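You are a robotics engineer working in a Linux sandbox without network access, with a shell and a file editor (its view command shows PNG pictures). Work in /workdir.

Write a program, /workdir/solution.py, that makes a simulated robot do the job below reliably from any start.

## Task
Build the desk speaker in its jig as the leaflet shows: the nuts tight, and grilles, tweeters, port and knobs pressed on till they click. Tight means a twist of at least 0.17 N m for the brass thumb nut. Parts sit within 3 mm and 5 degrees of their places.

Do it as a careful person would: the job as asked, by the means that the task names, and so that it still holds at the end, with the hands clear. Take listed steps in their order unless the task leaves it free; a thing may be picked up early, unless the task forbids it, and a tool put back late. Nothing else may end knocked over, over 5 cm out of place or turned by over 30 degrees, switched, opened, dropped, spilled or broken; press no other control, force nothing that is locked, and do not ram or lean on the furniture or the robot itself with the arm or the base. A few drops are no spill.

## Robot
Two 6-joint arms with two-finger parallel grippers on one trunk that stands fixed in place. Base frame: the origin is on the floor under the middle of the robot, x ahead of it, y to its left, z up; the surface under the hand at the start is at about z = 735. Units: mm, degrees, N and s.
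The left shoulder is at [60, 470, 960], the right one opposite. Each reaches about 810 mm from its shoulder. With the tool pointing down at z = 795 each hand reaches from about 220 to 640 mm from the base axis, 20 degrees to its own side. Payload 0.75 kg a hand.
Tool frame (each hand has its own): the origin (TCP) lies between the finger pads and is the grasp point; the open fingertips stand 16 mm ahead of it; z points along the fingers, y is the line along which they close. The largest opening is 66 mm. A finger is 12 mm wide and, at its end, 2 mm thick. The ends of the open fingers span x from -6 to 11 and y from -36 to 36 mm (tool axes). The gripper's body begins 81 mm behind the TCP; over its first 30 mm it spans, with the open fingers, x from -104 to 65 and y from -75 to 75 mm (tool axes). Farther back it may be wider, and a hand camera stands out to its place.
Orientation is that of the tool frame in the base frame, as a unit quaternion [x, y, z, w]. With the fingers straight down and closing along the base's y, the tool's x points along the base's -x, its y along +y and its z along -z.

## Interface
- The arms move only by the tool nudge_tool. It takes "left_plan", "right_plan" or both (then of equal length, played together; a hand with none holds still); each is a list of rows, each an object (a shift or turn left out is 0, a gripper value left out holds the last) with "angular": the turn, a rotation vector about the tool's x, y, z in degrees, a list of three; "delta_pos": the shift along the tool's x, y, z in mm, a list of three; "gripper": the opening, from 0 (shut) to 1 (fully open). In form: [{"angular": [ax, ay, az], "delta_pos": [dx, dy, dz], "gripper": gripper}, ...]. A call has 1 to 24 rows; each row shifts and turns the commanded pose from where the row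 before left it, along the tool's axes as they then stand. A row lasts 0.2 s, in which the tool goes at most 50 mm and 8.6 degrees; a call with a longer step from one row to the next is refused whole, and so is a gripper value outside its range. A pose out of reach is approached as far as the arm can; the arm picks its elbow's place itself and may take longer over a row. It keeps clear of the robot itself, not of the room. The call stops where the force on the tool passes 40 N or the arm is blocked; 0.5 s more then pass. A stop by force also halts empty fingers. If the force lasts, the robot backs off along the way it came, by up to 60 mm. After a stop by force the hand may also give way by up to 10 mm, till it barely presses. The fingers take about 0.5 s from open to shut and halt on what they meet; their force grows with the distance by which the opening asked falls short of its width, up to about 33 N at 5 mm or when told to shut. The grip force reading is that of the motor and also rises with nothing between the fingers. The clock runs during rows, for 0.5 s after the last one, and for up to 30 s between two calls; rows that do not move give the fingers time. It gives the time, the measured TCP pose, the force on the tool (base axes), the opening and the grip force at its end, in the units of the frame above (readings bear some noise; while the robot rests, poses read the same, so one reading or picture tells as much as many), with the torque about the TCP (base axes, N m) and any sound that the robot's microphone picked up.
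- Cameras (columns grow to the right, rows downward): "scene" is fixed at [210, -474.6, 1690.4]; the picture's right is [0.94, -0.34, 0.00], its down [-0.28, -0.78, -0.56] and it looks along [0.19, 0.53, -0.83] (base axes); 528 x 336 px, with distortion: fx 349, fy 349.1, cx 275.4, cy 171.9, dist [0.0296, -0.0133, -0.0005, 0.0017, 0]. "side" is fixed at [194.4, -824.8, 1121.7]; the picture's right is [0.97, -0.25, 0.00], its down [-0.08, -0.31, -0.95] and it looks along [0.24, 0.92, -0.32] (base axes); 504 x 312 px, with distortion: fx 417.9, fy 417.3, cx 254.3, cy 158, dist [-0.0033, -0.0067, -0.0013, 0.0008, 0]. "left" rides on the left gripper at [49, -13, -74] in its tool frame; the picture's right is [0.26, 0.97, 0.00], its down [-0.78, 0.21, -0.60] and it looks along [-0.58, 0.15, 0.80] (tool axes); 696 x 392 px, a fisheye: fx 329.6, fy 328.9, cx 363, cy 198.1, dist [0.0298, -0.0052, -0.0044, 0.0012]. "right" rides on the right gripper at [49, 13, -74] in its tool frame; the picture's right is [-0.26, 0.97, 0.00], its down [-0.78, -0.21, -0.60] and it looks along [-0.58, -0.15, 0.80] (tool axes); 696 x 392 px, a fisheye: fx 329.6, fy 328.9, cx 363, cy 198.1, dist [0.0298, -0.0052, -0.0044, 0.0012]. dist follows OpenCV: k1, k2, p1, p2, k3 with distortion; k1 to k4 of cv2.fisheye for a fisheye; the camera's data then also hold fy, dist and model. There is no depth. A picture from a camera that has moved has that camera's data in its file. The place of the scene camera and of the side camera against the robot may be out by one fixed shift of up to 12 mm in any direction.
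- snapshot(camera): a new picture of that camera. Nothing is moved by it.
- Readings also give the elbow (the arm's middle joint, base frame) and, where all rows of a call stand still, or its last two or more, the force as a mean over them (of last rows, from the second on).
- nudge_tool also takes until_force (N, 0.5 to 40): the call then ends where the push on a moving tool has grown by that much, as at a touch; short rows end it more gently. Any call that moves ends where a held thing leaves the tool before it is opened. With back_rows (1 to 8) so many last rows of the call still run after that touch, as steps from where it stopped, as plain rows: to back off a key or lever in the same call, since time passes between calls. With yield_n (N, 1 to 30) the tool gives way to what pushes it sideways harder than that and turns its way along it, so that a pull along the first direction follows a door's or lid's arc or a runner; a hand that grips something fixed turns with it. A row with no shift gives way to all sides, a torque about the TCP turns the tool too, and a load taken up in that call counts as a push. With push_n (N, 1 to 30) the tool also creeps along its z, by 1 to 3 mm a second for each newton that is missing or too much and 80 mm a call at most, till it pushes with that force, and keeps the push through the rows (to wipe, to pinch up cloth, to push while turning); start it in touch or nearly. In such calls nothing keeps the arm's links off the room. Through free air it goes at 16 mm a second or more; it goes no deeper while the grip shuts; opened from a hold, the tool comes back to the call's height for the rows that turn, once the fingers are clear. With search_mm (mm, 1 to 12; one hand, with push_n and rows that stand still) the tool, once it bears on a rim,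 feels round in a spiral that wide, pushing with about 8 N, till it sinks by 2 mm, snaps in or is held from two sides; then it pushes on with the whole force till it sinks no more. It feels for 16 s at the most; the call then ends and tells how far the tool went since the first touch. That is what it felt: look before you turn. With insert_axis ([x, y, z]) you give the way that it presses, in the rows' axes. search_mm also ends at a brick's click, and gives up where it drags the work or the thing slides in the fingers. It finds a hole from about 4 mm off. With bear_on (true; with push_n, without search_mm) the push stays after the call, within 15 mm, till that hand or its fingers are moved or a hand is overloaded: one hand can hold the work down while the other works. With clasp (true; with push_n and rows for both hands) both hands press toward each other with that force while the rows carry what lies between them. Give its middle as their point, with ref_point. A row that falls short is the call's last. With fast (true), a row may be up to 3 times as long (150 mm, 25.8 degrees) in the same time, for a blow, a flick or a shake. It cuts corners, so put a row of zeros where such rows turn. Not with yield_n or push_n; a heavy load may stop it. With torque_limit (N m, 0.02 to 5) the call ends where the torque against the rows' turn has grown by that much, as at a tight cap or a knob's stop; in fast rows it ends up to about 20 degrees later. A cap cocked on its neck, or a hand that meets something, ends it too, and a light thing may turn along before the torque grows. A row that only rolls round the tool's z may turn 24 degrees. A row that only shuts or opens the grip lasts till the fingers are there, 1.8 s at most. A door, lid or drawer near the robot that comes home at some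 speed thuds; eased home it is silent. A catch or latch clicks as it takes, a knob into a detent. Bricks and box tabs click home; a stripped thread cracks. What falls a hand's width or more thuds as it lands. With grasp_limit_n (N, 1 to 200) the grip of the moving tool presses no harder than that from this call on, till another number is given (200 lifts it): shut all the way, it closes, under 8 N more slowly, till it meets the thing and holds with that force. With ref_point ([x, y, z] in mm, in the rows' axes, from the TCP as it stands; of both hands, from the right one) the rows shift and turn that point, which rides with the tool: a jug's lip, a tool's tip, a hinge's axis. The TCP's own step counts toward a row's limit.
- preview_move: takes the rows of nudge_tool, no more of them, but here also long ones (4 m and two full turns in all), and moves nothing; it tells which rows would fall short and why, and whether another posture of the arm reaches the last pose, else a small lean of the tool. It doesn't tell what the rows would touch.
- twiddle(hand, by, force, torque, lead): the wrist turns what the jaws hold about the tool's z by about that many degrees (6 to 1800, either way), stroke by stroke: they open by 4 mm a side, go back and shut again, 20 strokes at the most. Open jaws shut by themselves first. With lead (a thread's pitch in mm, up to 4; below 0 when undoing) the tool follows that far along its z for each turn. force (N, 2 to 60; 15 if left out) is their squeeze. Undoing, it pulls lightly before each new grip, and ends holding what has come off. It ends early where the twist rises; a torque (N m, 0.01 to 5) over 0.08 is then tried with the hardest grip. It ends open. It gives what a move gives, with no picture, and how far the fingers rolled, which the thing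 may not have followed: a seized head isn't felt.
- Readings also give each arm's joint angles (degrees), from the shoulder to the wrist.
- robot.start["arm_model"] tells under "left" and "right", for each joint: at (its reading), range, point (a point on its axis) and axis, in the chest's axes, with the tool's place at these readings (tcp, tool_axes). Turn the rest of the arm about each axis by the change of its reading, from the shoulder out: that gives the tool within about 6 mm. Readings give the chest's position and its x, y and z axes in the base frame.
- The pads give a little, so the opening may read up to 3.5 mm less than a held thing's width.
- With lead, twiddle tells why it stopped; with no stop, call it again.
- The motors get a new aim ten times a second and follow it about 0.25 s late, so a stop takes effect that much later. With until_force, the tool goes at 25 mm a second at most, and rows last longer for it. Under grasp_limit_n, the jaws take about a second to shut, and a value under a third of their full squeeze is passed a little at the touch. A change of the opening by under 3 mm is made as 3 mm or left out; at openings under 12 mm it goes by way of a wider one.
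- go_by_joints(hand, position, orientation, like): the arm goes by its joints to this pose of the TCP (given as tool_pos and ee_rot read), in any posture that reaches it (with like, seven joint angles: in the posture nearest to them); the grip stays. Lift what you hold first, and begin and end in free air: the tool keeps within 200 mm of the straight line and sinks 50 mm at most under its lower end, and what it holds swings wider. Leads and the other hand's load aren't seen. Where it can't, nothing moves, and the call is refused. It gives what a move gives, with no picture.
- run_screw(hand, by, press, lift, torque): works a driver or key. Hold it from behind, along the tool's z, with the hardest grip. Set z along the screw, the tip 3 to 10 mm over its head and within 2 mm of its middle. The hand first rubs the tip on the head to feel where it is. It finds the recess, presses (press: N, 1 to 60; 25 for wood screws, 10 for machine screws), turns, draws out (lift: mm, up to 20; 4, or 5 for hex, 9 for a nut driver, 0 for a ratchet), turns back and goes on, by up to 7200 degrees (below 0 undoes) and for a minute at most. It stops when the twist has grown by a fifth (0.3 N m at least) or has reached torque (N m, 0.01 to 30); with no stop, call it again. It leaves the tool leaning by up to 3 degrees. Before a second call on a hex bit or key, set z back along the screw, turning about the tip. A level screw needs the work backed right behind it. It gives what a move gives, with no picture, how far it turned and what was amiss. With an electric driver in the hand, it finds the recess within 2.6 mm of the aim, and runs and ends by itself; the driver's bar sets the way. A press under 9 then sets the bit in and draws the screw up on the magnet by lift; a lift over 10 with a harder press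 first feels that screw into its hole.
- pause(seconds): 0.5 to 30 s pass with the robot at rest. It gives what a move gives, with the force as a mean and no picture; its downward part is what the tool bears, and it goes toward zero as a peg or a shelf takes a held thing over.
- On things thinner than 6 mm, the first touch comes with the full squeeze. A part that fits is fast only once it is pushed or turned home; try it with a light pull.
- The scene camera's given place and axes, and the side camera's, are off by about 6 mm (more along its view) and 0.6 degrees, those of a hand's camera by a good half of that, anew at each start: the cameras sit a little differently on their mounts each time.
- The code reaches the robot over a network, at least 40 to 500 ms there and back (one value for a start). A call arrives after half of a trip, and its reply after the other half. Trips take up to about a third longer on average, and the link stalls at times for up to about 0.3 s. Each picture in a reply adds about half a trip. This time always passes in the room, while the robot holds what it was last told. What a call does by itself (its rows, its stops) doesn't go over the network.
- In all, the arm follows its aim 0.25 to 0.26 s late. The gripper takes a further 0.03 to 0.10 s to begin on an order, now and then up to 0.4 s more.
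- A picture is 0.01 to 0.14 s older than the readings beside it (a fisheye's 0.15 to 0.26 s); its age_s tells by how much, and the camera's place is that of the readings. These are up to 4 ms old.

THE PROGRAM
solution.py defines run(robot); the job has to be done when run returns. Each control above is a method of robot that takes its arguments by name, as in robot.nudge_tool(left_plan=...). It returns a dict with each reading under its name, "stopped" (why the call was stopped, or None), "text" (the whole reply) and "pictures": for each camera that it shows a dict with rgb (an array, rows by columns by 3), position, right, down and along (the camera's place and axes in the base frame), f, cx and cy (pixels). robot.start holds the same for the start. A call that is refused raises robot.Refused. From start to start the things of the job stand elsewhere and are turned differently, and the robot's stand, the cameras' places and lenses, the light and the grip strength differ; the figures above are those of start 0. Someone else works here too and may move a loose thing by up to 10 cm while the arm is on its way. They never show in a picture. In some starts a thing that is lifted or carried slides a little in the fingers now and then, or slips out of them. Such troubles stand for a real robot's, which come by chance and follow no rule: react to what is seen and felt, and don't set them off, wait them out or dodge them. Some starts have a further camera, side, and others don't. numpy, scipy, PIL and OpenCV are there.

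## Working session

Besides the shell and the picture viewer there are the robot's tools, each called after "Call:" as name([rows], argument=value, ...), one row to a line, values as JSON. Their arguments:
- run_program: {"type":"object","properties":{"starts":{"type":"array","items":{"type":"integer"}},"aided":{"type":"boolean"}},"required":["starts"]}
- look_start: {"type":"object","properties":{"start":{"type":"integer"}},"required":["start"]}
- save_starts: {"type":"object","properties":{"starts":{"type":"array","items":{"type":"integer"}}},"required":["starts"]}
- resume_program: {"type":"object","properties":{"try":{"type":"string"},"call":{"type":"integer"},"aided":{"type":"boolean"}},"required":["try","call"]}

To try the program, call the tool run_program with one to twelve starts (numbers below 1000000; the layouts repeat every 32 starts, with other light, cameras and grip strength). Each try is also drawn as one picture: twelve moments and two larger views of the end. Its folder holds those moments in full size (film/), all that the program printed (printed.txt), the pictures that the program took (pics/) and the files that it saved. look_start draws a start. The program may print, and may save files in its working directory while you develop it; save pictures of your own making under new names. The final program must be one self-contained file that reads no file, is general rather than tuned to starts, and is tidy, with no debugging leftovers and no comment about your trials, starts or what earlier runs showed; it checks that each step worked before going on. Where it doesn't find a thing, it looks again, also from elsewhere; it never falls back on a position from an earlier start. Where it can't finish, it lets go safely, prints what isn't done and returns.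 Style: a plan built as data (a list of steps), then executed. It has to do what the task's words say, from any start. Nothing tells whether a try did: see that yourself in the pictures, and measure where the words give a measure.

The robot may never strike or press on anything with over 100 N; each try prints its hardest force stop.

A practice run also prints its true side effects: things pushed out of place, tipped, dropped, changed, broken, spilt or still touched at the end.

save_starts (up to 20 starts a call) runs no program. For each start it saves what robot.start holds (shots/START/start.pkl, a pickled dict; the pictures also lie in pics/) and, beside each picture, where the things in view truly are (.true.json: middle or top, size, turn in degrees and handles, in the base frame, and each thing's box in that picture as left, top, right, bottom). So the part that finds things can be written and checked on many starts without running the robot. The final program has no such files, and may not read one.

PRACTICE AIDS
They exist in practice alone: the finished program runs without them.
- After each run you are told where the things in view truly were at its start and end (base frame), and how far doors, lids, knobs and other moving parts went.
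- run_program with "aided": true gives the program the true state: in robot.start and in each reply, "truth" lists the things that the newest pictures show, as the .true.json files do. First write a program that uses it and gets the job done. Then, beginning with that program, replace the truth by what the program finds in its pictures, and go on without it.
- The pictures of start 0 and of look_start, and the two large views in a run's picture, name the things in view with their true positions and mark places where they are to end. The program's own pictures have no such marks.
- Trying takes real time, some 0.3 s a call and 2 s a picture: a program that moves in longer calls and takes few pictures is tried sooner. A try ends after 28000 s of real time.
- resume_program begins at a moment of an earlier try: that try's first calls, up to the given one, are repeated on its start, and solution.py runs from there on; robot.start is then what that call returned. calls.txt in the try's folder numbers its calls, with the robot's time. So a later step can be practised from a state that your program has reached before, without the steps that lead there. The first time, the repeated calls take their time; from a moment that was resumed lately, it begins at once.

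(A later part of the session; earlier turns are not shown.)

```bash
cd /workdir; ls src; wc -l src/*; cat src/l_work.py
```

```text
a_base.py
b_shape.py
c_view.py
d_models.py
e_kin.py
f_find.py
g_arms.py
h_bench.py
i_plan.py
i_sweep.py
j_move.py
k_hand.py
l_work.py
m_run.py
   103 src/a_base.py
   198 src/b_shape.py
   161 src/c_view.py
   231 src/d_models.py
   161 src/e_kin.py
   115 src/f_find.py
   270 src/g_arms.py
   250 src/h_bench.py
   210 src/i_plan.py
   103 src/i_sweep.py
   256 src/j_move.py
   240 src/k_hand.py
   421 src/l_work.py
    44 src/m_run.py
  2763 total


# ---------------------------------------------------------------------------------------------
# Fixing the parts
# ---------------------------------------------------------------------------------------------

GRIP_PRESSES, TIP_PRESSES = (11, 17), (14, 22, 28, 33)
THREAD_LEAD, THREAD_BEGINS = 0.85, 6.1
STUD_AIMS = ((0, 0), (-1.2, 0), (1.2, 0), (0, 0), (0, 1.2), (0, -1.2))
FEATHER_SQUEEZE, FIRM_SQUEEZE = 1.5, 14  # under the first a nut gives way in the fingers
MOST_DRIFT = 2.5
IDLE_TWIST, BEARING_TWIST = 0.06, 0.1
# The twist is read with some scatter. A nut is tight once one reading has reached the first of these,
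# or two have reached the second, and so on.
TIGHT_TWISTS = (0.35, 0.3, 0.27, 0.25, 0.23, 0.22, 0.21, 0.2)
SLOT_AIMS = (0, 2, -2, 4, -4)
FAR_END_LOW = pose(R=rot_y(1))  # pushed near its other end, a divider can't jam that way round
PAD_TOP, PAD_GAP, PAD_SLACKS = 23.5, 49.5, (1.2, 1.3, 1.5, 1.7, 2.0, 2.4, 2.8)
SWEEP_SPEED = 6.0
MOST_TRIES, MOST_SWEEPS = 12, 5


def sits(kind, seat, T, slack, most_turn=5.0):
    """Whether a part at T counts as in its seat, as far as one picture can tell."""
    twist = twist_between(seat, T, apply(seat, kind.middle))
    aside, turn, tilt = (np.linalg.norm(twist[axes]) for axes in ([0, 1], [3, 4, 5], [3, 4]))
    return aside < slack and abs(twist[2]) < 3.7 and turn < most_turn and np.radians(tilt) * kind.radius < 5


def tight(twists):
    return any(twist >= least for twist, least in zip(sorted(twists, reverse=True), TIGHT_TWISTS))


class Builder(Handler):
    def set_down(self, part, step):
        self.see_held(self.arms.look(self.hold.side), part)
        target = self.bench.cabinet @ step.seat
        self.feed(target, -3.5, (4, 40))
        target = self.felt(target)
        self.let_go(part)
        part.T = target

    def tip_down(self, part, step):
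        self.feed(self.bench.cabinet @ step.seat, -2.0, (4, 40))
        self.let_go(part)

    def sweep(self, part, step):
        """Lowers the amplifier into the lane and pushes along it, as long as the hand keeps up."""
        arms, side, cabinet = self.arms, self.hold.side, self.bench.cabinet
        self.see_held(arms.look(side), part)
        if not self.feed(cabinet @ step.release, SWEEP_HEIGHT, (18, RIM + 20)):
            raise Trouble("it does not get down behind the cabinet")
        runs = np.linspace(0, step.length, int(step.length / SWEEP_SPEED) + 2)[1:]
        for stage in np.array_split(runs, len(runs) // 7 + 1):
            poses = [cabinet @ step.along(run, SWEEP_HEIGHT) for run in stage]
            ran = arms.play(Motion(arms, side).through([T @ self.hold.G for T in poses]).rest(1))
            lag = step.way * (poses[-1] - self.held)[1, 3]
            trace("sweep", stage[-1], twist_between(poses[-1], self.held, poses[-1][:3, 3]), arms.reply[side + "_force"])
            if not ran or lag > SWEEP_GAP:
                break
        self.carry(shifted(self.held, -SWEEP_GAP * step.way * cabinet[:3, 1]), 2 * CREEP, rest=0)
        arms.rise(side, 30)

    def find_seated(self, part, step, hold):
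        """Looks at a part that has been let go. Gives its seat's pose and its own as they show."""
        part.T, hold.G = self.bench.cabinet @ step.seat, hold.planned
        seen = self.see_seated(self.look_over(part, hold), part, step.seat)
        if seen is None:
            raise Lost("it is not in its seat")
        return seen

    def check(self, part, step, hold):
        if not sits(part.kind, *self.find_seated(part, step, hold), step.slack):
            raise Trouble("it sits askew")

    def leave(self, part, step):
        """Lets the part go, and makes sure that it sits in its seat."""
        hold = self.hold
        self.let_go(part)
        self.check(part, step, hold)

    def lay_in(self, part, step):
        self.insert(part, step)
        self.leave(part, step)

    def bed_down(self, part, step):
        """Lays a pad in. Nothing guides it, so it is shifted by its top till it lies true."""
        hold, lean, allowance = self.hold, step.release[:3, :3], np.zeros(3)
        cramped = np.clip((abs(hold.pitch) - 14) / 10, 0, 1)  # slanting fingers are wider between the walls
        aimed = self.insert(part, step)
        self.settle(aimed)
        host = self.see_host(self.arms.look(hold.side))
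        if host and distance(host.T @ step.release, aimed) < 7:
            self.settle(shifted(aimed, (host.T @ step.release - aimed)[:3, 3] * (1, 1, 0)))
        self.let_go(part)
        for count, slack in enumerate(PAD_SLACKS):
            seat, T = self.find_seated(part, step, hold)
            if sits(PAD, seat, T, max(slack, 2.4 * cramped), 3.5):
                return
            allowance -= (count > 0) * np.clip((T - seat)[:3, 3], -3, 3) * (0.5, 0.5, 0)
            hold.G = lifted(hold.planned, PAD_TOP + cramped - hold.grip.point[2])
            goal = turned(T @ hold.G, lean, apply(T @ hold.G, TIP))
            self.close_in(hold.side, lifted(goal, 14), PAD_GAP - 1.5 * cramped)
            if self.grasp(part, hold, goal, 3 - 0.8 * cramped):
                self.arms.rise(hold.side, 4.5, CREEP)
                self.settle(shifted(seat, allowance) @ pose((0, 0, 4.5), lean))
                self.let_go(part)
            elif cramped:
                break
        self.check(part, step, hold)

    def enter_slots(self, part, step, aimed):
        """Gets a divider's ends into their slots, the near one first. Gives how many are in, and the seat's pose."""
        target = self.dip(part, step, aimed)
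        if target is None:
            return 0, aimed
        if not self.feed(target, step.entry - 17):
            return 1, target
        self.see_swing(self.arms.look(self.hold.side), part, target @ inv(step.seat))
        far_end = apply(inv(target) @ self.held, -step.slant.corner)
        trace("far end", far_end)
        return 1 + (far_end[2] < step.entry - 9), target

    def slide_in(self, part, step):
        """Slides a divider down its slots. After a catch it is levelled anew, and aimed otherwise."""
        hold, catches = self.hold, [0, 0]
        for _ in range(2 * len(SLOT_AIMS) - 1):
            aimed = self.line_up(part, step)
            near, far = (SLOT_AIMS[count % len(SLOT_AIMS)] for count in catches)
            swing = rot_z(np.degrees(far / part.kind.size[0]))
            aim = turned(pose((-1.5 * (catches[1] % 2), near, 0)), swing, step.slant.corner)
            ends, target = self.enter_slots(part, step, aimed @ aim)
            if ends == 2:
                self.work_down(part.kind, target @ FAR_END_LOW, -2.0, 8, (8, step.entry - 22))
                trace("slide from", self.height_over(target))
                return self.leave(part, step)
            catches[ends] += 1
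            trace("catches", catches)
            self.back_out(aimed, step)
            self.square(part)
            self.travel(hold.side, step.approach(self.bench.cabinet) @ hold.G, part)
        raise Trouble("it does not go in")

    def push_on_rim(self, part, side, top, corner):
        """Presses with a corner of the fingertips, from a pose of the hand. Tells whether something snapped."""
        arms, snaps = self.arms, self.arms.snaps
        self.close_in(side, lifted(top, 5), part.kind.rim)
        arms.go(side, lifted(top, -2.5), CREEP, rest=1)
        trace("on top", twist_between(top, arms.tool(side), apply(top, corner)), arms.width(side))
        if arms.snaps == snaps:
            arms.press(side, TIP_PRESSES, corner)
        arms.rise(side, 15)
        return arms.snaps > snaps

    def click_in(self, part, step):
        """Pushes the part home in the grip, or else with the fingertips on its rim, toward where that stands higher."""
        arms, hold, snaps = self.arms, self.hold, self.arms.snaps
        self.insert(part, step)
        R, middle = arms.tool(hold.side)[:3, :3], apply(self.held, part.kind.level * UP)
        corner = TIP + np.array([TIP_HALF_WIDTH * np.clip(-R[2, 0] / 0.1, -1, 1), 0, 0])
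        if arms.snaps == snaps:
            arms.press(hold.side, GRIP_PRESSES, self.foot)
        self.let_go(part)
        if arms.snaps > snaps:
            return
        for count in range(3):
            seat, T = self.find_seated(part, step, hold)
            if count == 2 or distance(seat, T) > 6 or (T - seat)[2, 3] > step.entry - 2:
                break
            along = unit(R[:, 0] * (1, 1, 0))
            high = np.clip(-50 * (T - seat)[:3, 2] @ along, -6, 6) * along
            if self.push_on_rim(part, hold.side, pose(middle + high - R @ corner, R), corner):
                return
        raise Trouble("it does not click")

    def swing(self, motion, T, start, end):
        """Adds the rows that turn the hand clockwise about a nut at T, from one angle to another."""
        def path(s):
            return T @ upright(0, 0, 0, -start - s * (end - start)) @ self.hold.G
        return motion.through(sum(paced(path, TRAVEL, 22 - 0.2 * abs(self.hold.pitch)), []))

    def stroke(self, T, start, squeeze):
        """Turns the nut at T from an angle to the stroke's end. Gives its axis as it draws the hand aside, or None."""
        arms, side, before = self.arms, self.hold.side, self.held
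        across = unit(arms.tool(side)[:3, 1] * (1, 1, 0))
        motion = self.swing(Motion(arms, side, True).grip(0), T, start, self.hold.stroke)
        ran = arms.play(motion.rest(2), grasp_limit_n=squeeze)
        drawn, along, turn = (self.held - before)[:3, 3], np.cross(across, UP), np.radians(self.hold.stroke)
        trace("stroke", (T - self.bench.cabinet)[2, 3] - FACE, arms.twist(side), drawn, arms.width(side))
        if not ran or start or self.missed:
            return None
        off = drawn @ along / (1 - np.cos(turn))
        return before[:3, 3] + off * along + (drawn @ across - off * np.sin(turn)) * across

    def set_on_stud(self, step, target):
        """Sinks the nut straight on its stud in a feather grip, so that the cabinet is not jolted."""
        arms, side = self.arms, self.hold.side
        arms.unload(side)
        self.settle(lifted(target, step.entry + 4))
        arms.squeeze(side, FEATHER_SQUEEZE)
        if arms.anchored[side]:
            heights = np.linspace(self.height_over(target), 4.5, 5)[1:]
            arms.play(Motion(arms, side).through([lifted(target, height) @ self.hold.G for height in heights]).rest(2))
        trace("feed", twist_between(target, self.held, target[:3, 3]), arms.width(side))

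    def stays_on(self):
        """Draws the fingers up in their feather grip. Tells whether the nut stays behind."""
        arms, side = self.arms, self.hold.side
        start, width = arms.tool(side), arms.width(side)
        arms.rise(side, 20, 2 * CREEP, rest=4)
        trace("pulled", (arms.tool(side) - start)[:3, 3], width, arms.width(side))
        return self.missed or arms.width(side) < width - 3 or (arms.tool(side) - start)[2, 3] < 12

    def regrip(self, T, angle):
        """Opens the fingers and turns them back round the nut, by way of the free air after a stop or a miss."""
        arms, side, opening = self.arms, self.hold.side, self.hold.grip.width + PICK_SLACK
        if arms.anchored[side] and not self.missed:
            arms.play(self.swing(Motion(arms, side, True).grip(opening), T, angle, 0).rest(2))
            if arms.anchored[side] and abs(self.height_over(T)) < 3.5:
                return
        arms.play(Motion(arms, side).grip(opening))
        arms.rise(side, 20 - self.height_over(T))
        arms.anchor(side, anew=True)
        self.carry(lifted(T, 20), TRAVEL)
        self.carry(T, 2 * CREEP, rest=3)

    def tighten(self, T, idle):
        """Turns the nut on by small steps in the hardest grip, as long as it may be bearing and the fingers stay on it.

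        idle: the twist that the wrist reads on a free nut. Gives the angle, and the twists beyond that."""
        arms, side, stroke = self.arms, self.hold.side, self.hold.stroke
        for squeeze in (NUT.squeeze, FULL_SQUEEZE):
            arms.squeeze(side, squeeze)
        angle, twists, gripped = 0.0, [0.0], self.held
        while arms.anchored[side] and angle < (stroke if max(twists) > BEARING_TWIST else min(50, stroke)):
            angle += 4 if twists[-1] > BEARING_TWIST else 10
            if arms.play(Motion(arms, side).to(T @ upright(0, 0, 0, -angle) @ self.hold.G).rest(1)) and not self.missed:
                twists.append(arms.twist(side) - idle)
            trace("tighten", angle, arms.twist(side) - idle, twist_between(T, self.held, T[:3, 3]), arms.width(side))
            gripped = self.held if angle <= 10 else gripped
            slipping = max(twists) > BEARING_TWIST and distance(self.held, gripped) > MOST_DRIFT
            if self.missed or tight(twists) or slipping:
                break
        return angle, twists

    def nut_rise(self, part, seat, missed):
        """How much higher than thought the nut stands on its stud, as far as one picture is to be believed."""
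        seen = self.see_seated(self.arms.look(self.hold.side), part, seat)
        if distance(*seen) > 7 if seen else missed:
            self.let_go(part)
            raise Lost("it has fallen off its stud")
        return 0.7 * (seen[1] - seen[0])[2, 3] if seen else 0

    def run_down(self, part, step, seat, height):
        """Turns the nut down stroke by stroke in a light grip. Near the end each stroke begins by tightening."""
        arms, hold, side, stroke = self.arms, self.hold, self.hold.side, self.hold.stroke
        hold.G, angle, idle, twists, axes = hold.planned, 0, [IDLE_TWIST], [], []
        for count in range(5000 // stroke + 6):
            felt = np.median([axis for axis in axes if axis is not None] or [seat[:3, 3]], axis=0)
            aside = np.clip((felt - seat[:3, 3]) * min(1, stroke / 180), -MOST_DRIFT, MOST_DRIFT)
            centred, missed = shifted(seat, aside * (1, 1, 0)), self.missed
            trace("centred", (centred - seat)[:2, 3])
            self.regrip(lifted(centred, height), angle)
            if missed or count % (450 // stroke) == 0:
                height += self.nut_rise(part, lifted(step.seat, height), missed)
            T, angle, latest = lifted(centred, np.clip(height, 0, step.entry)), 0, [0.0]
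            if height < 2 or count * stroke > 2600 or missed:
                angle, latest = self.tighten(T, np.median(idle))
            twists += latest
            if tight(twists):
                return self.let_go(part)
            if angle < stroke and arms.anchored[side] and not self.missed and max(latest) < 1.6 * BEARING_TWIST:
                axes.append(self.stroke(T, angle, FIRM_SQUEEZE if angle else NUT.squeeze))
                idle += [arms.twist(side)] * (axes[-1] is not None)
                angle = stroke
            height = max(0, height - THREAD_LEAD * angle / 360)
        self.let_go(part)
        raise Trouble("it does not get tight")

    def facing(self, step):
        """How far into its stroke the hand has the most of the cabinet before its camera."""
        seat = self.bench.cabinet @ step.seat
        x, y, _ = (self.bench.cabinet - seat)[:3, 3]
        off = yaw_and_tilt(seat @ self.hold.planned)[0] - np.degrees(np.arctan2(y, x))
        return min(range(0, self.hold.stroke + 1, NUT.period), key=lambda angle: max(abs(wrap(off - angle)), 30))

    def screw_on(self, part, step):
        """Starts the nut on its stud, aiming a little otherwise as long as it comes off again, and runs it down."""
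        arms, hold, side = self.arms, self.hold, self.hold.side
        turn = upright(0, 0, 0, -self.facing(step))
        start = Step(NUT, step.seat @ turn, step.entry, hover=step.hover)
        for count in range(3):
            self.carry(start.approach(self.bench.cabinet), TRAVEL, rest=3)
            seat = self.line_up(part, start) @ inv(turn)
            along, across = STUD_AIMS[(count + len(self.bench.awkward)) % len(STUD_AIMS)]
            aside = unit(arms.tool(side)[:3, 1] * (1, 1, 0))
            self.set_on_stud(step, shifted(seat @ turn, along * np.cross(aside, UP) + across * aside))
            if self.stays_on():
                arms.play(Motion(arms, side).grip(hold.grip.width + PICK_SLACK))
                arms.anchored[side] = False
                return self.run_down(part, step, seat, THREAD_BEGINS - 0.5)
            arms.squeeze(side, NUT.squeeze)
            arms.gripped[side] = arms.width(side)
            arms.anchor(side)
        raise Trouble("it does not get on its stud")

    def resume(self, part, step):
        """Goes on with a nut that stands on its stud already."""
        planner = Planner(self.bench, part)
        holds = planner.giving(planner.holds, step)
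        if not holds:
            raise Trouble("the nut is out of reach")
        hold = min(holds, key=lambda hold: holds[hold][0])
        hold.G = hold.planned = holds[hold][1] @ hold.G
        seat, T = self.find_seated(part, step, hold)
        self.close_in(hold.side, lifted(seat, 30) @ hold.G, hold.grip.width + PICK_SLACK)
        host, self.hold = self.see_host(self.arms.look(hold.side), part), hold
        seat, height = host.T @ step.seat if host else seat, np.clip((T - seat)[2, 3], 0, THREAD_BEGINS)
        self.carry(lifted(seat, height), 2 * CREEP)
        self.run_down(part, step, seat, height)

    def choose(self, step, parts):
        """The part that suits a step best, and its first carry."""
        seat = self.bench.cabinet @ step.seat
        part, leg = min(((part, Planner(self.bench, part).first_leg(step)) for part in parts),
                        key=lambda pair: pair[1].cost + distance(pair[0].T, seat) / 300)
        if leg.hold: trace("LEG", step.kind.name, leg.cost, leg.step.finish, leg.hold.side, leg.hold.pitch, leg.hold.stroke, part.T[:3, 3],
              yaw_and_tilt(part.T @ leg.first_turn @ leg.hold.G)[0], (self.bench.cabinet @ leg.step.seat)[:3, 3],
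              yaw_and_tilt(self.bench.cabinet @ leg.step.release @ leg.last_turn @ leg.hold.G)[0])
        return part, leg

    def put_back(self, part, T):
        """Takes the held part back to where it was picked up."""
        self.travel(self.hold.side, lifted(T, 25) @ self.hold.planned, part)
        self.see_held(self.arms.look(self.hold.side), part)
        tipped = twist_between(T, self.held, T[:3, 3])[3:] * part.kind.round
        self.work_down(part.kind, turned(T, rot(tipped / 2), T[:3, 3]), -3.5, 7)
        self.let_go(part)
        part.T = T

    def put_down(self):
        """Lowers what a hand may still hold till it rests, and lets it go there."""
        if self.hold:
            self.feed(shifted(self.held, -self.height_over(upright(0, 0, TABLE)) * UP), -3.5)
            hold, self.hold = self.hold, None
            self.open_and_rise(hold.side, hold.grip.width + RELEASE_SLACK, 40)

    def attempt(self, part, leg):
        """One carry. A part that doesn't go in, or has served as a tool, is put back."""
        if leg.hold is None:
            raise Lost("it is out of reach")
        self.pick(part, leg)
        source = part.T @ inv(leg.last_turn)
        try:
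            self.travel(leg.hold.side, leg.step.approach(self.bench.cabinet) @ leg.hold.G, part)
            getattr(self, leg.step.finish)(part, leg.step)
        except Lost:
            raise
        except Trouble:
            if self.hold:
                self.bench.awkward.append(self.bench.cabinet @ leg.step.release @ leg.hold.planned)
                self.put_back(part, source)
            raise
        if self.hold:
            self.put_back(part, source)

    def recover(self, part, kind):
        """Finds a part again that is no longer where, or how, it was thought to be."""
        near = (self.held if self.hold else part.T)[:3, 3]
        if self.hold and self.arms.gripped[self.hold.side]:
            with suppress(Lost):
                self.put_down()
        self.hold = None
        self.bench.parts.remove(part)
        return self.look_for(kind, near)

    def perform(self, step):
        """Does a step, trying again with the same part where something goes wrong. Gives the part."""
        parts, self.bench.awkward = self.bench.loose(step.kind) or [self.look_for(step.kind)], []
        for _ in range(MOST_TRIES):
            part, leg = self.choose(step, parts)
            lost = part.kind is not step.kind
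            try:
                if part.kind is NUT and distance(part.T, self.bench.cabinet @ step.seat) < 9:
                    self.resume(part, step)
                    return part
                self.attempt(part, leg)
                if leg.step is step:
                    return part
            except Trouble as trouble:
                trace("LOST" if isinstance(trouble, Lost) else "TROUBLE", step.kind.name, trouble)
                lost = lost or isinstance(trouble, Lost) or self.hold
            parts = [self.recover(part, step.kind) if lost else part]
        raise Trouble(f"the {step.kind.name} could not be brought to its place")

    def prepare(self, plan):
        """Bares the battery, and sweeps out what lies behind the cabinet, where the fingers would not get at them."""
        bench = self.bench
        if step := uncovering(bench):
            self.perform(step)
            bench.find_parts([self.look_along(side) for side in SIDES])
        for _ in range(MOST_SWEEPS):
            step = best_sweep(bench, plan)
            if step is None:
                break
            trace("SWEEP", step.way, yaw_of(step.seat), step.seat[:2, 3], step.length, [(part.kind.name, T[:2, 3].round().tolist()) for part, T in step.loads.items()])
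            self.perform(step)
            bench.parts = [part for part in bench.parts if part not in step.loads]
            bench.find_parts([self.look_along(side) for side in SIDES])
        self.bench.awkward = []

    def fit(self, step):
        self.bench.mark_fitted(self.perform(step), step.seat)

    def withdraw(self):
        """Takes both hands clear."""
        with suppress(Trouble):
            self.put_down()
        for side in SIDES:
            with suppress(Trouble):
                self.travel(side, parking(side), rest=0)
```

```bash
cd /workdir; cat src/k_hand.py
```

```text
# ---------------------------------------------------------------------------------------------
# Taking a part, and feeling it into its seat
# ---------------------------------------------------------------------------------------------

CAUGHT = 2.4  # a part that stays this far above where it was sent has caught on something
SCRUB_FORCE, SCRUB_DRAG = 2.6, 2.0
WALL_FORCE = 0.35
LONGEST_DESCENT = 24.0  # of the open fingers, before it is checked that nothing is in their way
PRESSED_IN = 1.8  # by this much the readings take a hand to be too low after it has pressed
MOST_PIVOT = 10.0  # of a round part between the fingers
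LANES = (0, 1.5, 0, -1.5, -3, -1, 1, 3, 1, -2)


class Handler(Scout):
    @property
    def held(self):
        """The pose of the held part."""
        return self.arms.tool(self.hold.side) @ inv(self.hold.G)

    @property
    def foot(self):
        """The middle of the held part's underside, in tool axes."""
        return inv(self.hold.G)[:3, 3]

    @property
    def missed(self):
        """Whether the fingers have shut on nothing."""
        return self.arms.width(self.hold.side) < 0.6 * self.hold.grip.width

    @property
    def tipped(self):
        """Whether a round part has turned between the fingers, or shows so much deeper in them as it then does."""
        hold = self.hold
        return angle_between(hold.G, hold.planned) > MOST_PIVOT or (inv(hold.planned) - inv(hold.G))[2, 3] > 6

    def height_over(self, T):
        return (self.held - T)[2, 3]

    def felt(self, target):
        """The target, shifted level to under the held part."""
        return shifted(target, (self.held - target)[:3, 3] * (1, 1, 0))

    def carry(self, T, speed, rest=2):
        """Takes the held part to a pose. Tells whether nothing stopped it."""
        return self.arms.go(self.hold.side, T @ self.hold.G, speed, rest=rest)

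    def settle(self, T):
        """Brings the held part over a pose more closely than one move does."""
        aim = T
        for _ in range(4):
            ran = self.carry(aim, CREEP)
            miss = (T - self.held)[:3, 3] * (1, 1, 0)
            trace("settle", twist_between(T, self.held, T[:3, 3]))
            if not ran or np.linalg.norm(miss) < 0.6:
                return
            aim = shifted(aim, 0.4 * miss)

    def grasp(self, part, hold, goal, most_short=4.0):
        """Brings the open fingers down to a pose and shuts them on the part. Tells whether they hold it."""
        arms, kind, side, width = self.arms, part.kind, hold.side, hold.grip.width
        clear = (arms.tool(side) - goal)[2, 3]
        for height in np.linspace(clear, 0, int(clear / LONGEST_DESCENT) + 2)[1:]:
            arms.go(side, lifted(goal, height), 2 * CREEP, rest=2)
            miss = (inv(lifted(goal, height)) @ arms.tool(side))[:3, 3]
            trace("down", miss)
            if -miss[2] > (6 if height else most_short):
                arms.rise(side, clear - height + 7)
                return False
        if kind.round and np.linalg.norm(miss[::2]) > 2.5:
            arms.go(side, goal @ pose(-0.4 * miss * (1, 0, 1)), CREEP, rest=2)
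            miss = (inv(goal) @ arms.tool(side))[:3, 3]
            trace("down again", miss)
        arms.squeeze(side, kind.squeeze)
        trace("shut", arms.width(side), arms.reply[side + "_grip_force"], (inv(goal) @ arms.tool(side))[:3, 3])
        if not 0.6 * width < arms.width(side) < width + 3:
            self.open_and_rise(side, max(width, arms.width(side)) + RELEASE_SLACK, clear + 7)
            return False
        self.hold, hold.G = hold, hold.G @ pose(miss * (1, 0, 1))
        arms.load[side], arms.gripped[side] = (kind.weight, apply(inv(hold.G), kind.middle)), arms.width(side)
        return True

    def pick(self, part, leg):
        arms, hold, kind, side = self.arms, leg.hold, part.kind, leg.hold.side
        part.T, arms.anchored[side] = part.T @ leg.first_turn, False
        self.bench.awkward.append(part.T @ hold.G)
        found = self.sight(self.look_over(part, hold), part, 30, 6.0)
        if found:
            self.close_in(side, lifted(part.T @ hold.G, kind.height - hold.grip.point[2] + 8),
                          hold.grip.width + PICK_SLACK)
            found = not (kind.round or kind.tilt) or self.sight(arms.look(side), part, 10, 2.0)
        if not (found and self.grasp(part, hold, part.T @ hold.G)):
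            raise Lost("the fingers did not get hold of it" if found else "it is not where it was")
        self.bench.awkward.pop()
        hold.G, hold.planned = leg.last_turn @ hold.G, leg.last_turn @ hold.planned
        arms.rise(side, 25)

    def open_and_rise(self, side, opening, height):
        """Eases off whatever the hand bears, opens it and lifts it clear."""
        arms = self.arms
        arms.unload(side)
        here = arms.tool(side)
        motion = Motion(arms, side).to(here).rest(1).grip(opening)
        arms.play(motion.through(sum(paced(arms.path(side, here, lifted(here, height)), GENTLE), [])))

    def let_go(self, part):
        hold, part.T, self.hold = self.hold, self.held, None
        top = max(part.T[2, 3] + part.kind.height, self.bench.relief(part).top_under(part.T[:3, 3]))
        self.open_and_rise(hold.side, hold.grip.width + RELEASE_SLACK,
                           top + 10 - apply(self.arms.tool(hold.side), TIP)[2])

    def feed(self, target, floor, free=()):
        """Lowers the held part by steps to a height over a pose, with long ones through the free heights.

        Tells whether it got there without catching."""
        while True:
            height = self.height_over(target)
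            stride = min(14, height - free[0]) if free and free[0] + 4.5 < height < free[1] else 4.5
            height = max(floor, height - stride)
            ran = self.carry(lifted(target, height), max(CREEP, stride / 2))
            trace("feed", height, twist_between(target, self.held, target[:3, 3]))
            if not ran or self.height_over(target) > height + CAUGHT:
                return False
            if height == floor:
                return True

    def rubbing(self, target, radius, lanes):
        """Rubs the held part about on what it has caught on. Gives lane by lane how far it has sunk.

        The arm is stiff only toward its shoulder, so the strokes go that way while their lane drifts aside."""
        side, caught = self.hold.side, self.height_over(target)
        if not self.arms.anchored[side]:
            return
        leaning = Motion(self.arms, side).to(lifted(target, caught) @ self.hold.G, -SCRUB_FORCE * UP, self.foot)
        self.arms.play(leaning.rest(2))
        trace("lean", twist_between(target, self.held, target[:3, 3]))
        yield caught - self.height_over(target)
        out = unit((target[:3, 3] - SHOULDER[side]) * (1, 1, 0))
        aside = np.cross(UP, out)
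        lane, bias = (self.held - target)[:3, 3] @ aside, 0.0
        for count, goal in enumerate(lanes):
            motion = Motion(self.arms, side)
            turn = upright(0, 0, 0, np.degrees(1.2 / radius) * np.sin(2.4 * count) if radius else 0)
            for row in range(9):
                way = (-1) ** (count + row // 3)
                swing = way * (2 * (row % 3) - 1) / 3 * (1.6 + 0.12 * count)
                T = shifted(target, swing * out + (bias + lane + (goal - lane) * (row + 1) / 9) * aside + caught * UP)
                motion.to(T @ turn @ self.hold.G, way * SCRUB_DRAG * out - SCRUB_FORCE * UP, self.foot)
            if not (self.arms.anchored[side] and self.arms.play(motion)):
                return
            offset = (self.held - target)[:3, 3]
            trace("scrub", goal, offset @ aside, offset @ out, offset[2], twist_between(target, self.held, target[:3, 3])[3:])
            yield caught - offset[2]
            lane, bias = goal, np.clip(bias + 0.6 * (goal - offset @ aside), -4, 4)

    def work_down(self, kind, target, floor, enough, free=(), entry=0):
        """Feeds the held part down, rubbing it about where it catches above the height that is enough.

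        Gives the pose that it then is over, or None where it doesn't go on.
        A round part that is past its entry is rubbed only a little, as that tips it."""
        aimed = target
        for _ in range(6):
            if self.feed(target, floor, free) or self.height_over(target) <= enough:
                return target
            count = 0 if kind is DIVIDER else 4 if kind.round and self.height_over(target) < entry - 2.5 else len(LANES)
            lanes = self.rubbing((aimed + target) / 2, 0 if kind.round else kind.radius, LANES[:count])
            if not any(sinking > 2 for sinking in lanes):
                return self.felt(target) if self.height_over(target) <= enough else None
            target = self.felt(target)
        return None

    def line_up(self, part, step):
        """Brings the held part to just over its first touch. Gives the pose that it is to be let go at, as seen."""
        seen = None
        for _ in range(4):
            view = self.arms.look(self.hold.side)
            shown = self.see_held(view, part)
            if part.kind.round and (shown < 0.2 or self.tipped):
                raise Trouble("it has tipped between the fingers")
            fit = self.see_host(view)
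            if fit and (seen is None or fit.count > seen.count / 2):
                seen = fit
            if seen is None:
                raise Trouble("the cabinet does not show")
            ready = lifted(seen.T @ step.release @ step.slant.pose(), step.entry + 6)
            miss = twist_between(self.held, ready, ready[:3, 3])
            trace("line up", miss)
            if np.linalg.norm(miss[:2]) < 3 and -8 < miss[2] < 2.5 and np.linalg.norm(miss[3:]) < 2.0:
                break
            self.carry(ready, GENTLE, rest=3)
        return seen.T @ step.release

    def dip(self, part, step, target):
        """Puts the part's lowest corner in, brings that up to the walls, and rights the part about it.

        Gives the seat's pose as felt, or None where the corner doesn't go in."""
        slant, depth = step.slant, step.entry - step.slant.depth
        if slant is SQUARE:
            return target
        if self.work_down(part.kind, target @ slant.pose(), depth, depth + CAUGHT) is None:
            return None
        off_wall = unit(target[:3, :3] @ slant.shift)
        aside = np.cross(UP, off_wall)
        target = shifted(target, apply(self.held - target @ slant.pose(), slant.corner) @ aside * aside)
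        trace("corner in", twist_between(target @ slant.pose(), self.held, apply(target, slant.corner) + depth * UP))
        poses = [lifted(target @ slant.pose(*shares), depth) @ self.hold.G for shares in slant.righting]
        self.arms.play(Motion(self.arms, self.hold.side).through(poses, -WALL_FORCE * off_wall, self.foot).rest(2))
        trace("dipped", twist_between(target, self.held, target[:3, 3] + depth * UP))
        return self.felt(target)

    def insert(self, part, step):
        """Works the held part down into its seat, with a new look for each try. Gives the seat's pose as seen."""
        for _ in range(3):
            aimed = self.line_up(part, step)
            target = self.dip(part, step, aimed)
            if target is not None:
                target = self.work_down(part.kind, target, -2.0, min(7.5, 0.58 * step.entry), (8, step.entry - 7),
                                        step.entry)
            if target is not None:
                return aimed
            self.back_out(aimed, step)
        raise Trouble("it does not go in")

    def back_out(self, target, step):
        self.arms.rise(self.hold.side, step.entry + 12 - self.height_over(target), 2 * CREEP, rest=3)
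        self.arms.anchor(self.hold.side)

    def square(self, part):
        """Levels a divider in the grip, and feels how far it stands out, by pressing its edge on the end wall."""
        hold, side = self.hold, self.hold.side
        hold.G = turned(hold.G, hold.planned[:3, :3] @ hold.G[:3, :3].T, apply(hold.G, PINCH))
        wall = self.bench.cabinet @ pose((0, MIRROR[side] * END_WALL, RIM))
        self.travel(side, lifted(wall, 18) @ hold.G, part)
        self.feed(wall, -16.0, (6, 30))
        self.arms.press(side, (9,), PINCH, 8 * wall[:3, 0])
        trace("squared", twist_between(wall, self.held, wall[:3, 3]))
        if abs(self.height_over(wall)) < 18:
            hold.G = lifted(hold.G, self.height_over(wall) + PRESSED_IN)
        self.arms.rise(side, 20)
```

```bash
cd /workdir; cat src/j_move.py
```

```text
# ---------------------------------------------------------------------------------------------
# Getting about, and looking
# ---------------------------------------------------------------------------------------------

LOOK_BACK = 58.0
# How a part may sit otherwise in the grip, as it was taken and after a slide.
# These are twists in the tool's axes if the part is crisp, else in its own.
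CRISP_LEEWAYS = [1.2, 0.5, 1.2, 0.8, 1.0, 0.8], [4.0, 0.8, 5.0, 2.0, 9.0, 2.0]
ROUND_LEEWAYS = [1.2, 0.5, 1.2, 0.1, 0.1, 0.1], [4.0, 0.8, 5.0, 0.1, 0.1, 0.1]
VAGUE_LEEWAYS = [3.0, 0.5, 0.6, 0.4, 1.0, 0.4], [4.0, 0.6, 2.5, 0.4, 9.0, 0.4]
SHIFTS = [(0, 0, 0, 0, 0, 0), (0, 0, 4, 0, 0, 0), (4, 0, 0, 0, 0, 0), (-4, 0, 0, 0, 0, 0)]
PIVOTS = [(0, 0, 0, 0, 7, 0), (0, 0, 0, 0, -7, 0)]
SWING_LEEWAY = [0.6, 0.4, 0.6, 0.4, 8.0, 0.4]
ROUND_PIVOTS = [(0, 0, 0, 0, angle, 0) for angle in range(-40, 41, 8) if angle]
PIVOT_LEEWAY = [2, 0.6, 2.5, 0.1, 9, 0.1]
# How a part may sit otherwise in its seat, as twists in the base's axes.
SEAT_LEEWAYS = {DIVIDER: [1, 0.5, 6, 0.4, 3, 0.4], PAD: [3, 3, 0.7, 0.3, 0.3, 3]}


def covariance(T, leeway):
    """A leeway that is given in a pose's axes, as a covariance in the base's."""
    axes = np.kron(np.eye(2), T[:3, :3])
    return axes @ np.diag(np.square(leeway)) @ axes.T


def station(side, x, y, z, yaw=0.0, pitch=0.0):
    """A pose of the left hand, or its mirror image for the right one."""
    return pose((x, MIRROR[side] * y, z), pointing(MIRROR[side] * yaw, pitch))


def parking(side):
    return station(side, 330, 430, 1000)


def vantage(side, point, height, turn, farthest):
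    """A pose from which a hand's camera looks down on a point, clear of the robot's body and of the stands."""
    bearing = np.degrees(np.arctan2(*(point[:2] - SHOULDER[side][:2])[::-1])) + turn
    x, y = point[:2] - 0.15 * height * rot_z(bearing)[:2, 0]
    return pose((np.clip(x, TRUNK_FRONT + 100, farthest), y, point[2] + height), pointing(bearing, -5))


def overlook(part, hold):
    """A pose behind the grasp from which the whole of the part shows between the open fingers, a divider's face too."""
    kind = part.kind
    along = apply(inv(hold.G), kind.shape.rigid_edges[:, :3])[:, 0]
    back = np.clip(max(along.mean() + 10, along.max() - 22), 0, 55)
    aside = -40 * MIRROR[hold.side] * (kind is DIVIDER)
    return part.T @ hold.G @ pose((back, aside, hold.grip.point[2] - kind.height - LOOK_BACK))


class Scout:
    """Moves the hands over the bench and keeps track of where things are."""

    def __init__(self, robot):
        self.arms = Arms(robot)
        self.calibration = self.arms.calibration
        self.bench = Bench(self.calibration)
        self.hold = None

    def travel(self, side, goal, part=None, opening=None, rest=3):
        """Takes a hand, with the part that it may hold, over everything on the way to a pose."""
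        arms, relief = self.arms, self.bench.relief(part)
        other = SIDES[1 - SIDES.index(side)]
        if distance(arms.tool(other), parking(other)) > 40 and distance(goal, parking(side)) > 1:
            self.travel(other, parking(other), rest=0)
        points = hand_points(side, round(max(opening or 0, arms.width(side))))
        droop = np.zeros(len(points))
        if part:
            load = apply(inv(self.hold.G), part.kind.shape.rigid_edges[:, :3])
            points, droop = np.vstack([points, load]), np.r_[droop, 4 + 0.12 * np.linalg.norm(load - PINCH, axis=1)]
        start = arms.tool(side)
        samples = [arms.path(side, start, goal)(s) for s in np.linspace(0, 1, 30)]
        wanting = [relief.depths(apply(T, points) - droop[:, None] * UP)[-1] + 14 for T in samples]
        level = max([T[2, 3] + more for T, more in zip(samples, wanting) if more > 0], default=0)
        if level > start[2, 3] + 2:
            arms.rise(side, level - start[2, 3], 20)
        arms.anchor(side)
        start, above = arms.tool(side), lifted(goal, max(0, level - goal[2, 3]))
        path, last = arms.path(side, start, above), level < goal[2, 3] + 2
        allowed = [relief.overreach(apply(T, points)) for T in (start, above)]

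        def clear_of_stands(s):
            excess = relief.overreach(apply(path(s), points)) - np.interp(s, (0, 1), allowed)
            return shifted(path(s), np.array([-max(excess, 0), 0, 0]))

        if not (arms.follow(side, clear_of_stands, TRAVEL, opening, rest * last)
                and (last or arms.go(side, goal, 20, rest=rest))):
            raise Trouble(f"the {side} arm was stopped on its way")

    def close_in(self, side, goal, opening):
        """Takes an empty hand a short way to a pose: straight where nothing is in between."""
        arms, relief = self.arms, self.bench.relief()
        path, points = arms.path(side, arms.tool(side), goal), hand_points(side, opening)
        depths = [relief.depths(apply(path(s), points))[1] for s in np.linspace(0, 1, 12)]
        if max(depths) > max(0, depths[-1]):
            arms.go(side, lifted(goal, (arms.tool(side) - goal)[2, 3]), GENTLE, opening=opening)
        arms.go(side, goal, GENTLE, opening=opening, rest=3)

    def look_over(self, part, hold):
        """A picture from behind a grasp."""
        T = overlook(part, hold)
        depth = self.bench.relief().depths(apply(T, hand_points(hold.side, FULL_OPENING)))[2]
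        self.travel(hold.side, lifted(T, max(0, depth + 4)), opening=FULL_OPENING)
        return self.arms.look(hold.side)

    def look_along(self, side):
        """A picture along the cabinet from one of its ends, in which the table behind it shows too."""
        x, y = self.bench.cabinet[:2, 3] * (1, MIRROR[side])
        self.travel(side, station(side, x + 30, y + 215, 985, -80), opening=FULL_OPENING)
        return self.arms.look(side)

    def survey(self):
        """Finds the cameras' mounts, the cabinet and the kit's parts."""
        arms, bench, pictures = self.arms, self.bench, {side: [] for side in SIDES}
        for side in SIDES:
            arms.anchor(side)
        for left, right, wanted in ((290, 290, True), (480, 100, True), (290, 290, False), (100, 480, True)):
            arms.go_both({"left": station("left", 350, left, 1035, 0, -14),
                          "right": station("right", 350, right, 1035, 0, -14)}, rest=3)
            for side in SIDES * wanted:
                pictures[side].append(arms.snapshot(side))
        for side in SIDES:
            first = arms.robot.start["pictures"][side]
            self.calibration.mount[side] = find_mount([first, *pictures[side]], arms.given[side])
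        views = [arms.look(side, picture) for side in SIDES for picture in pictures[side]]
        if not bench.find_cabinet(views):
            raise Trouble("the cabinet is not in sight")
        views += [self.look_along(side) for side in SIDES]
        bench.calibrate(views)
        bench.find_parts(views)
        trace("calibration", self.calibration.x)
        trace("lacking", [kind.name for kind in bench.lacking()])

    def glance(self, kind, point, height, turn, reach):
        """Looks down on a point. Gives the quality of the likeliest part of a kind within reach, and that part."""
        side, relief = min(SIDES, key=lambda side: np.linalg.norm(point - SHOULDER[side])), self.bench.relief()
        T = vantage(side, point, height, turn * MIRROR[side], relief.stands - 105)
        self.arms.rise(side, max(0, TABLE + 130 - self.arms.tool(side)[2, 3]), 20)
        self.travel(side, lifted(T, max(0, relief.top_under(T[:3, 3]) + 35 - T[2, 3])), opening=FULL_OPENING)
        view = self.arms.look(side)
        score, part = self.bench.find_stray(view, kind, point, reach)
        trace("look for", kind.name, point, score, part and (part.kind.tilt, part.T[:3, 3], yaw_of(part.T)))
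        trace_fit("stray", view, [(part.kind.shape, part.T)] if part else [])
        return score, part

    def look_for(self, kind, near=None):
        """Looks for a part about a place, then all over the bench, then again from other sides and less strictly."""
        grid = [self.bench.cabinet[:3, 3] + (x, y, 0) for x in (-170, -40, 90) for y in range(-440, 441, 220)]
        if near is not None:
            grid.sort(key=lambda point: np.linalg.norm(point - near))
            grid[:0] = [np.array([near[0] + x, near[1], TABLE]) for x in (0, 70, -70)]
        for count, point in enumerate(grid * 2):
            again = count // len(grid)
            turn = 35 * ((count + again) % 3 - 1)
            least = min(0.45, KIT.get(kind, KIT[FULL_RACK])[1]) * (1 - 0.2 * again)
            first, part = self.glance(kind, point, 170, turn, 170)
            if first > 0.85 * least:
                second, part = self.glance(kind, part.T[:3, 3], 100 + part.kind.radius, turn / 2, 30 + part.kind.radius)
                if second > 0.85 * least and first + 2 * second > 3 * least:
                    self.bench.parts.append(part)
                    return part
        raise Trouble(f"no {kind.name} is to be seen")

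    def sight(self, view, part, radius, leeway):
        """Finds a standing part near where it was. Tells whether the picture shows it there."""
        kind, others, T = part.kind, self.bench.things(part) + self.bench.fixtures, part.T
        leeway = [leeway, leeway, 2.5, 0.5, 0.5, 0.01 if kind.round else leeway]
        fit = view.search(kind.shape, T, leeway, apply(T, kind.middle), radius, others)
        score = quality(view, kind, fit, others) if fit.count else 0.0
        trace("sight", kind.name, fit.share, fit.count, score, twist_between(T, fit.T, T[:3, 3]))
        trace_fit("sight", view, [(kind.shape, fit.T)], others)
        if score < 0.38:
            return False
        ray = apply(fit.T, kind.level * UP) - view.eye
        higher = (fit.T - T)[2, 3]
        part.T = shifted(fit.T, ray / ray[2] * (0.6 * kind.crisp * np.clip(higher, -4, 4) - higher))
        return True

    def see_held(self, view, part):
        """Finds how the part sits in the fingers. Gives the share of its edges that show."""
        hold, kind = self.hold, part.kind
        shape = pad_shape(self.arms.width(hold.side) + 0.75) if kind is PAD else kind.shape
        T, pads = view.tool @ inv(hold.G), apply(view.tool, PINCH)
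        axes = np.kron(np.eye(2), view.tool[:3, :3])
        leeways = ROUND_LEEWAYS if kind.round else CRISP_LEEWAYS if kind.crisp else VAGUE_LEEWAYS
        tight, loose = (covariance(view.tool if kind.crisp else T, leeway) for leeway in leeways)

        def best_from(twists, leeway):
            return max((view.fit(shape, twisted(T, axes @ twist, pads), leeway, pads, (), (12, 8, 5, 3, 2), T)
                        for twist in twists), key=lambda fit: fit.share)

        kept = view.fit(shape, T, tight, pads, (), (8, 5, 3, 2))
        best = max(Fit(T, share=0.3), kept, key=lambda fit: fit.share)
        slid = best_from(SHIFTS + PIVOTS * (not kind.round), loose)
        trace("held", kind.name, best.share, best.count, axes.T @ twist_between(T, best.T, pads),
              slid.share, axes.T @ twist_between(T, slid.T, pads))
        best = slid if slid.share > best.share + 0.12 else best
        if kind.round:
            pivoted = best_from(ROUND_PIVOTS, covariance(view.tool, PIVOT_LEEWAY))
            at_rim = np.radians(angle_between(T, pivoted.T)) * kind.size[0] / 2
            if pivoted.share > max(best.share, slid.share) + 0.06 and at_rim > 1.5:
                best = pivoted
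                trace("pivoted", best.share, axes.T @ twist_between(T, best.T, pads))
        trace_fit("held", view, [(shape, best.T)])
        hold.G, part.T = inv(best.T) @ view.tool, best.T
        return best.share if best.count else kept.share

    def see_swing(self, view, part, cabinet):
        """Finds how far a part that is part way into the cabinet has swung about the fingers' pads."""
        shape, others = part.kind.shape, [(self.bench.host, cabinet)]
        T, pads = view.tool @ inv(self.hold.G), apply(view.tool, PINCH)
        leeway = covariance(view.tool, SWING_LEEWAY)
        starts = [turned(T, rot(angle * view.tool[:3, 1]), pads) for angle in range(-12, 13, 3)]
        best = max((view.fit(shape, U, leeway, pads, others, (8, 5, 3, 2), T) for U in starts),
                   key=lambda fit: fit.share)
        trace("swing", best.share, best.count, twist_between(T, best.T, pads))
        trace_fit("swing", view, [(shape, best.T)], others)
        self.hold.G, part.T = inv(best.T) @ view.tool, best.T

    def see_host(self, view, *without):
        """Finds the cabinet in a picture. Gives the fit, or None."""
        shape, T, others = self.bench.host, self.bench.cabinet, self.bench.others(*without)
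        fit = view.search(shape, T, [2.5, 2.5, 1.5, 0.7, 0.7, 1.0], apply(view.tool, TIP), 20, others)
        trace("host", fit.share, fit.count, twist_between(T, fit.T, apply(view.tool, TIP)))
        trace_fit("host", view, [(shape, fit.T)] + [
            pair for pair in others if np.linalg.norm(pair[1][:3, 3] - apply(view.tool, TIP)) < 90], others)
        return fit if fit.share > 0.35 and fit.count > 20 else None

    def see_seated(self, view, part, seat):
        """Finds a part about a pose in the cabinet's axes. Gives that pose and the part's as they show, or None."""
        kind, believed = part.kind, self.bench.cabinet
        host = kind is not BAFFLE and self.see_host(view, part)
        cabinet = host.T if host else believed
        others = [(shape, cabinet @ inv(believed) @ T) for shape, T in self.bench.things(part)]
        T = cabinet @ seat
        middle = apply(T, kind.middle)
        leeway = np.array(SEAT_LEEWAYS.get(kind, [3, 3, 4, 3, 3, 0.01 if kind.round else 3]))
        fit = view.fit(kind.shape, T, leeway, middle, others, (8, 5, 3, 2))
        if kind is DIVIDER:
            wedged = [view.fit(kind.shape, twisted(T, np.array([0, 0, height, 0, tilt, 0]), middle), leeway,
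                               middle + height * UP, others, (12, 8, 5, 3, 2))
                      for height in range(6, 55, 6) for tilt in (0, -5, 5)]
            best = max((fit, *wedged), key=lambda fit: fit.share * fit.count * ((fit.T - T)[2, 3] > -4))
            fit = best if best.share > fit.share + 0.08 or (fit.T - T)[2, 3] < -4 else fit
        elif fit.share < 0.6:
            wider = view.search(kind.shape, T, leeway * (2, 2, 1, 1, 1, 2), middle, 30, others)
            fit = wider if wider.share > fit.share + 0.1 else fit
        score = quality(view, kind, fit, others) if fit.count else 0.0
        trace("seated", kind.name, fit.share, fit.count, score, twist_between(T, fit.T, middle))
        trace_fit("seated", view, [(kind.shape, fit.T)], others)
        if score < 0.2:
            return None
        part.T = believed @ inv(cabinet) @ fit.T
        return T, fit.T
```

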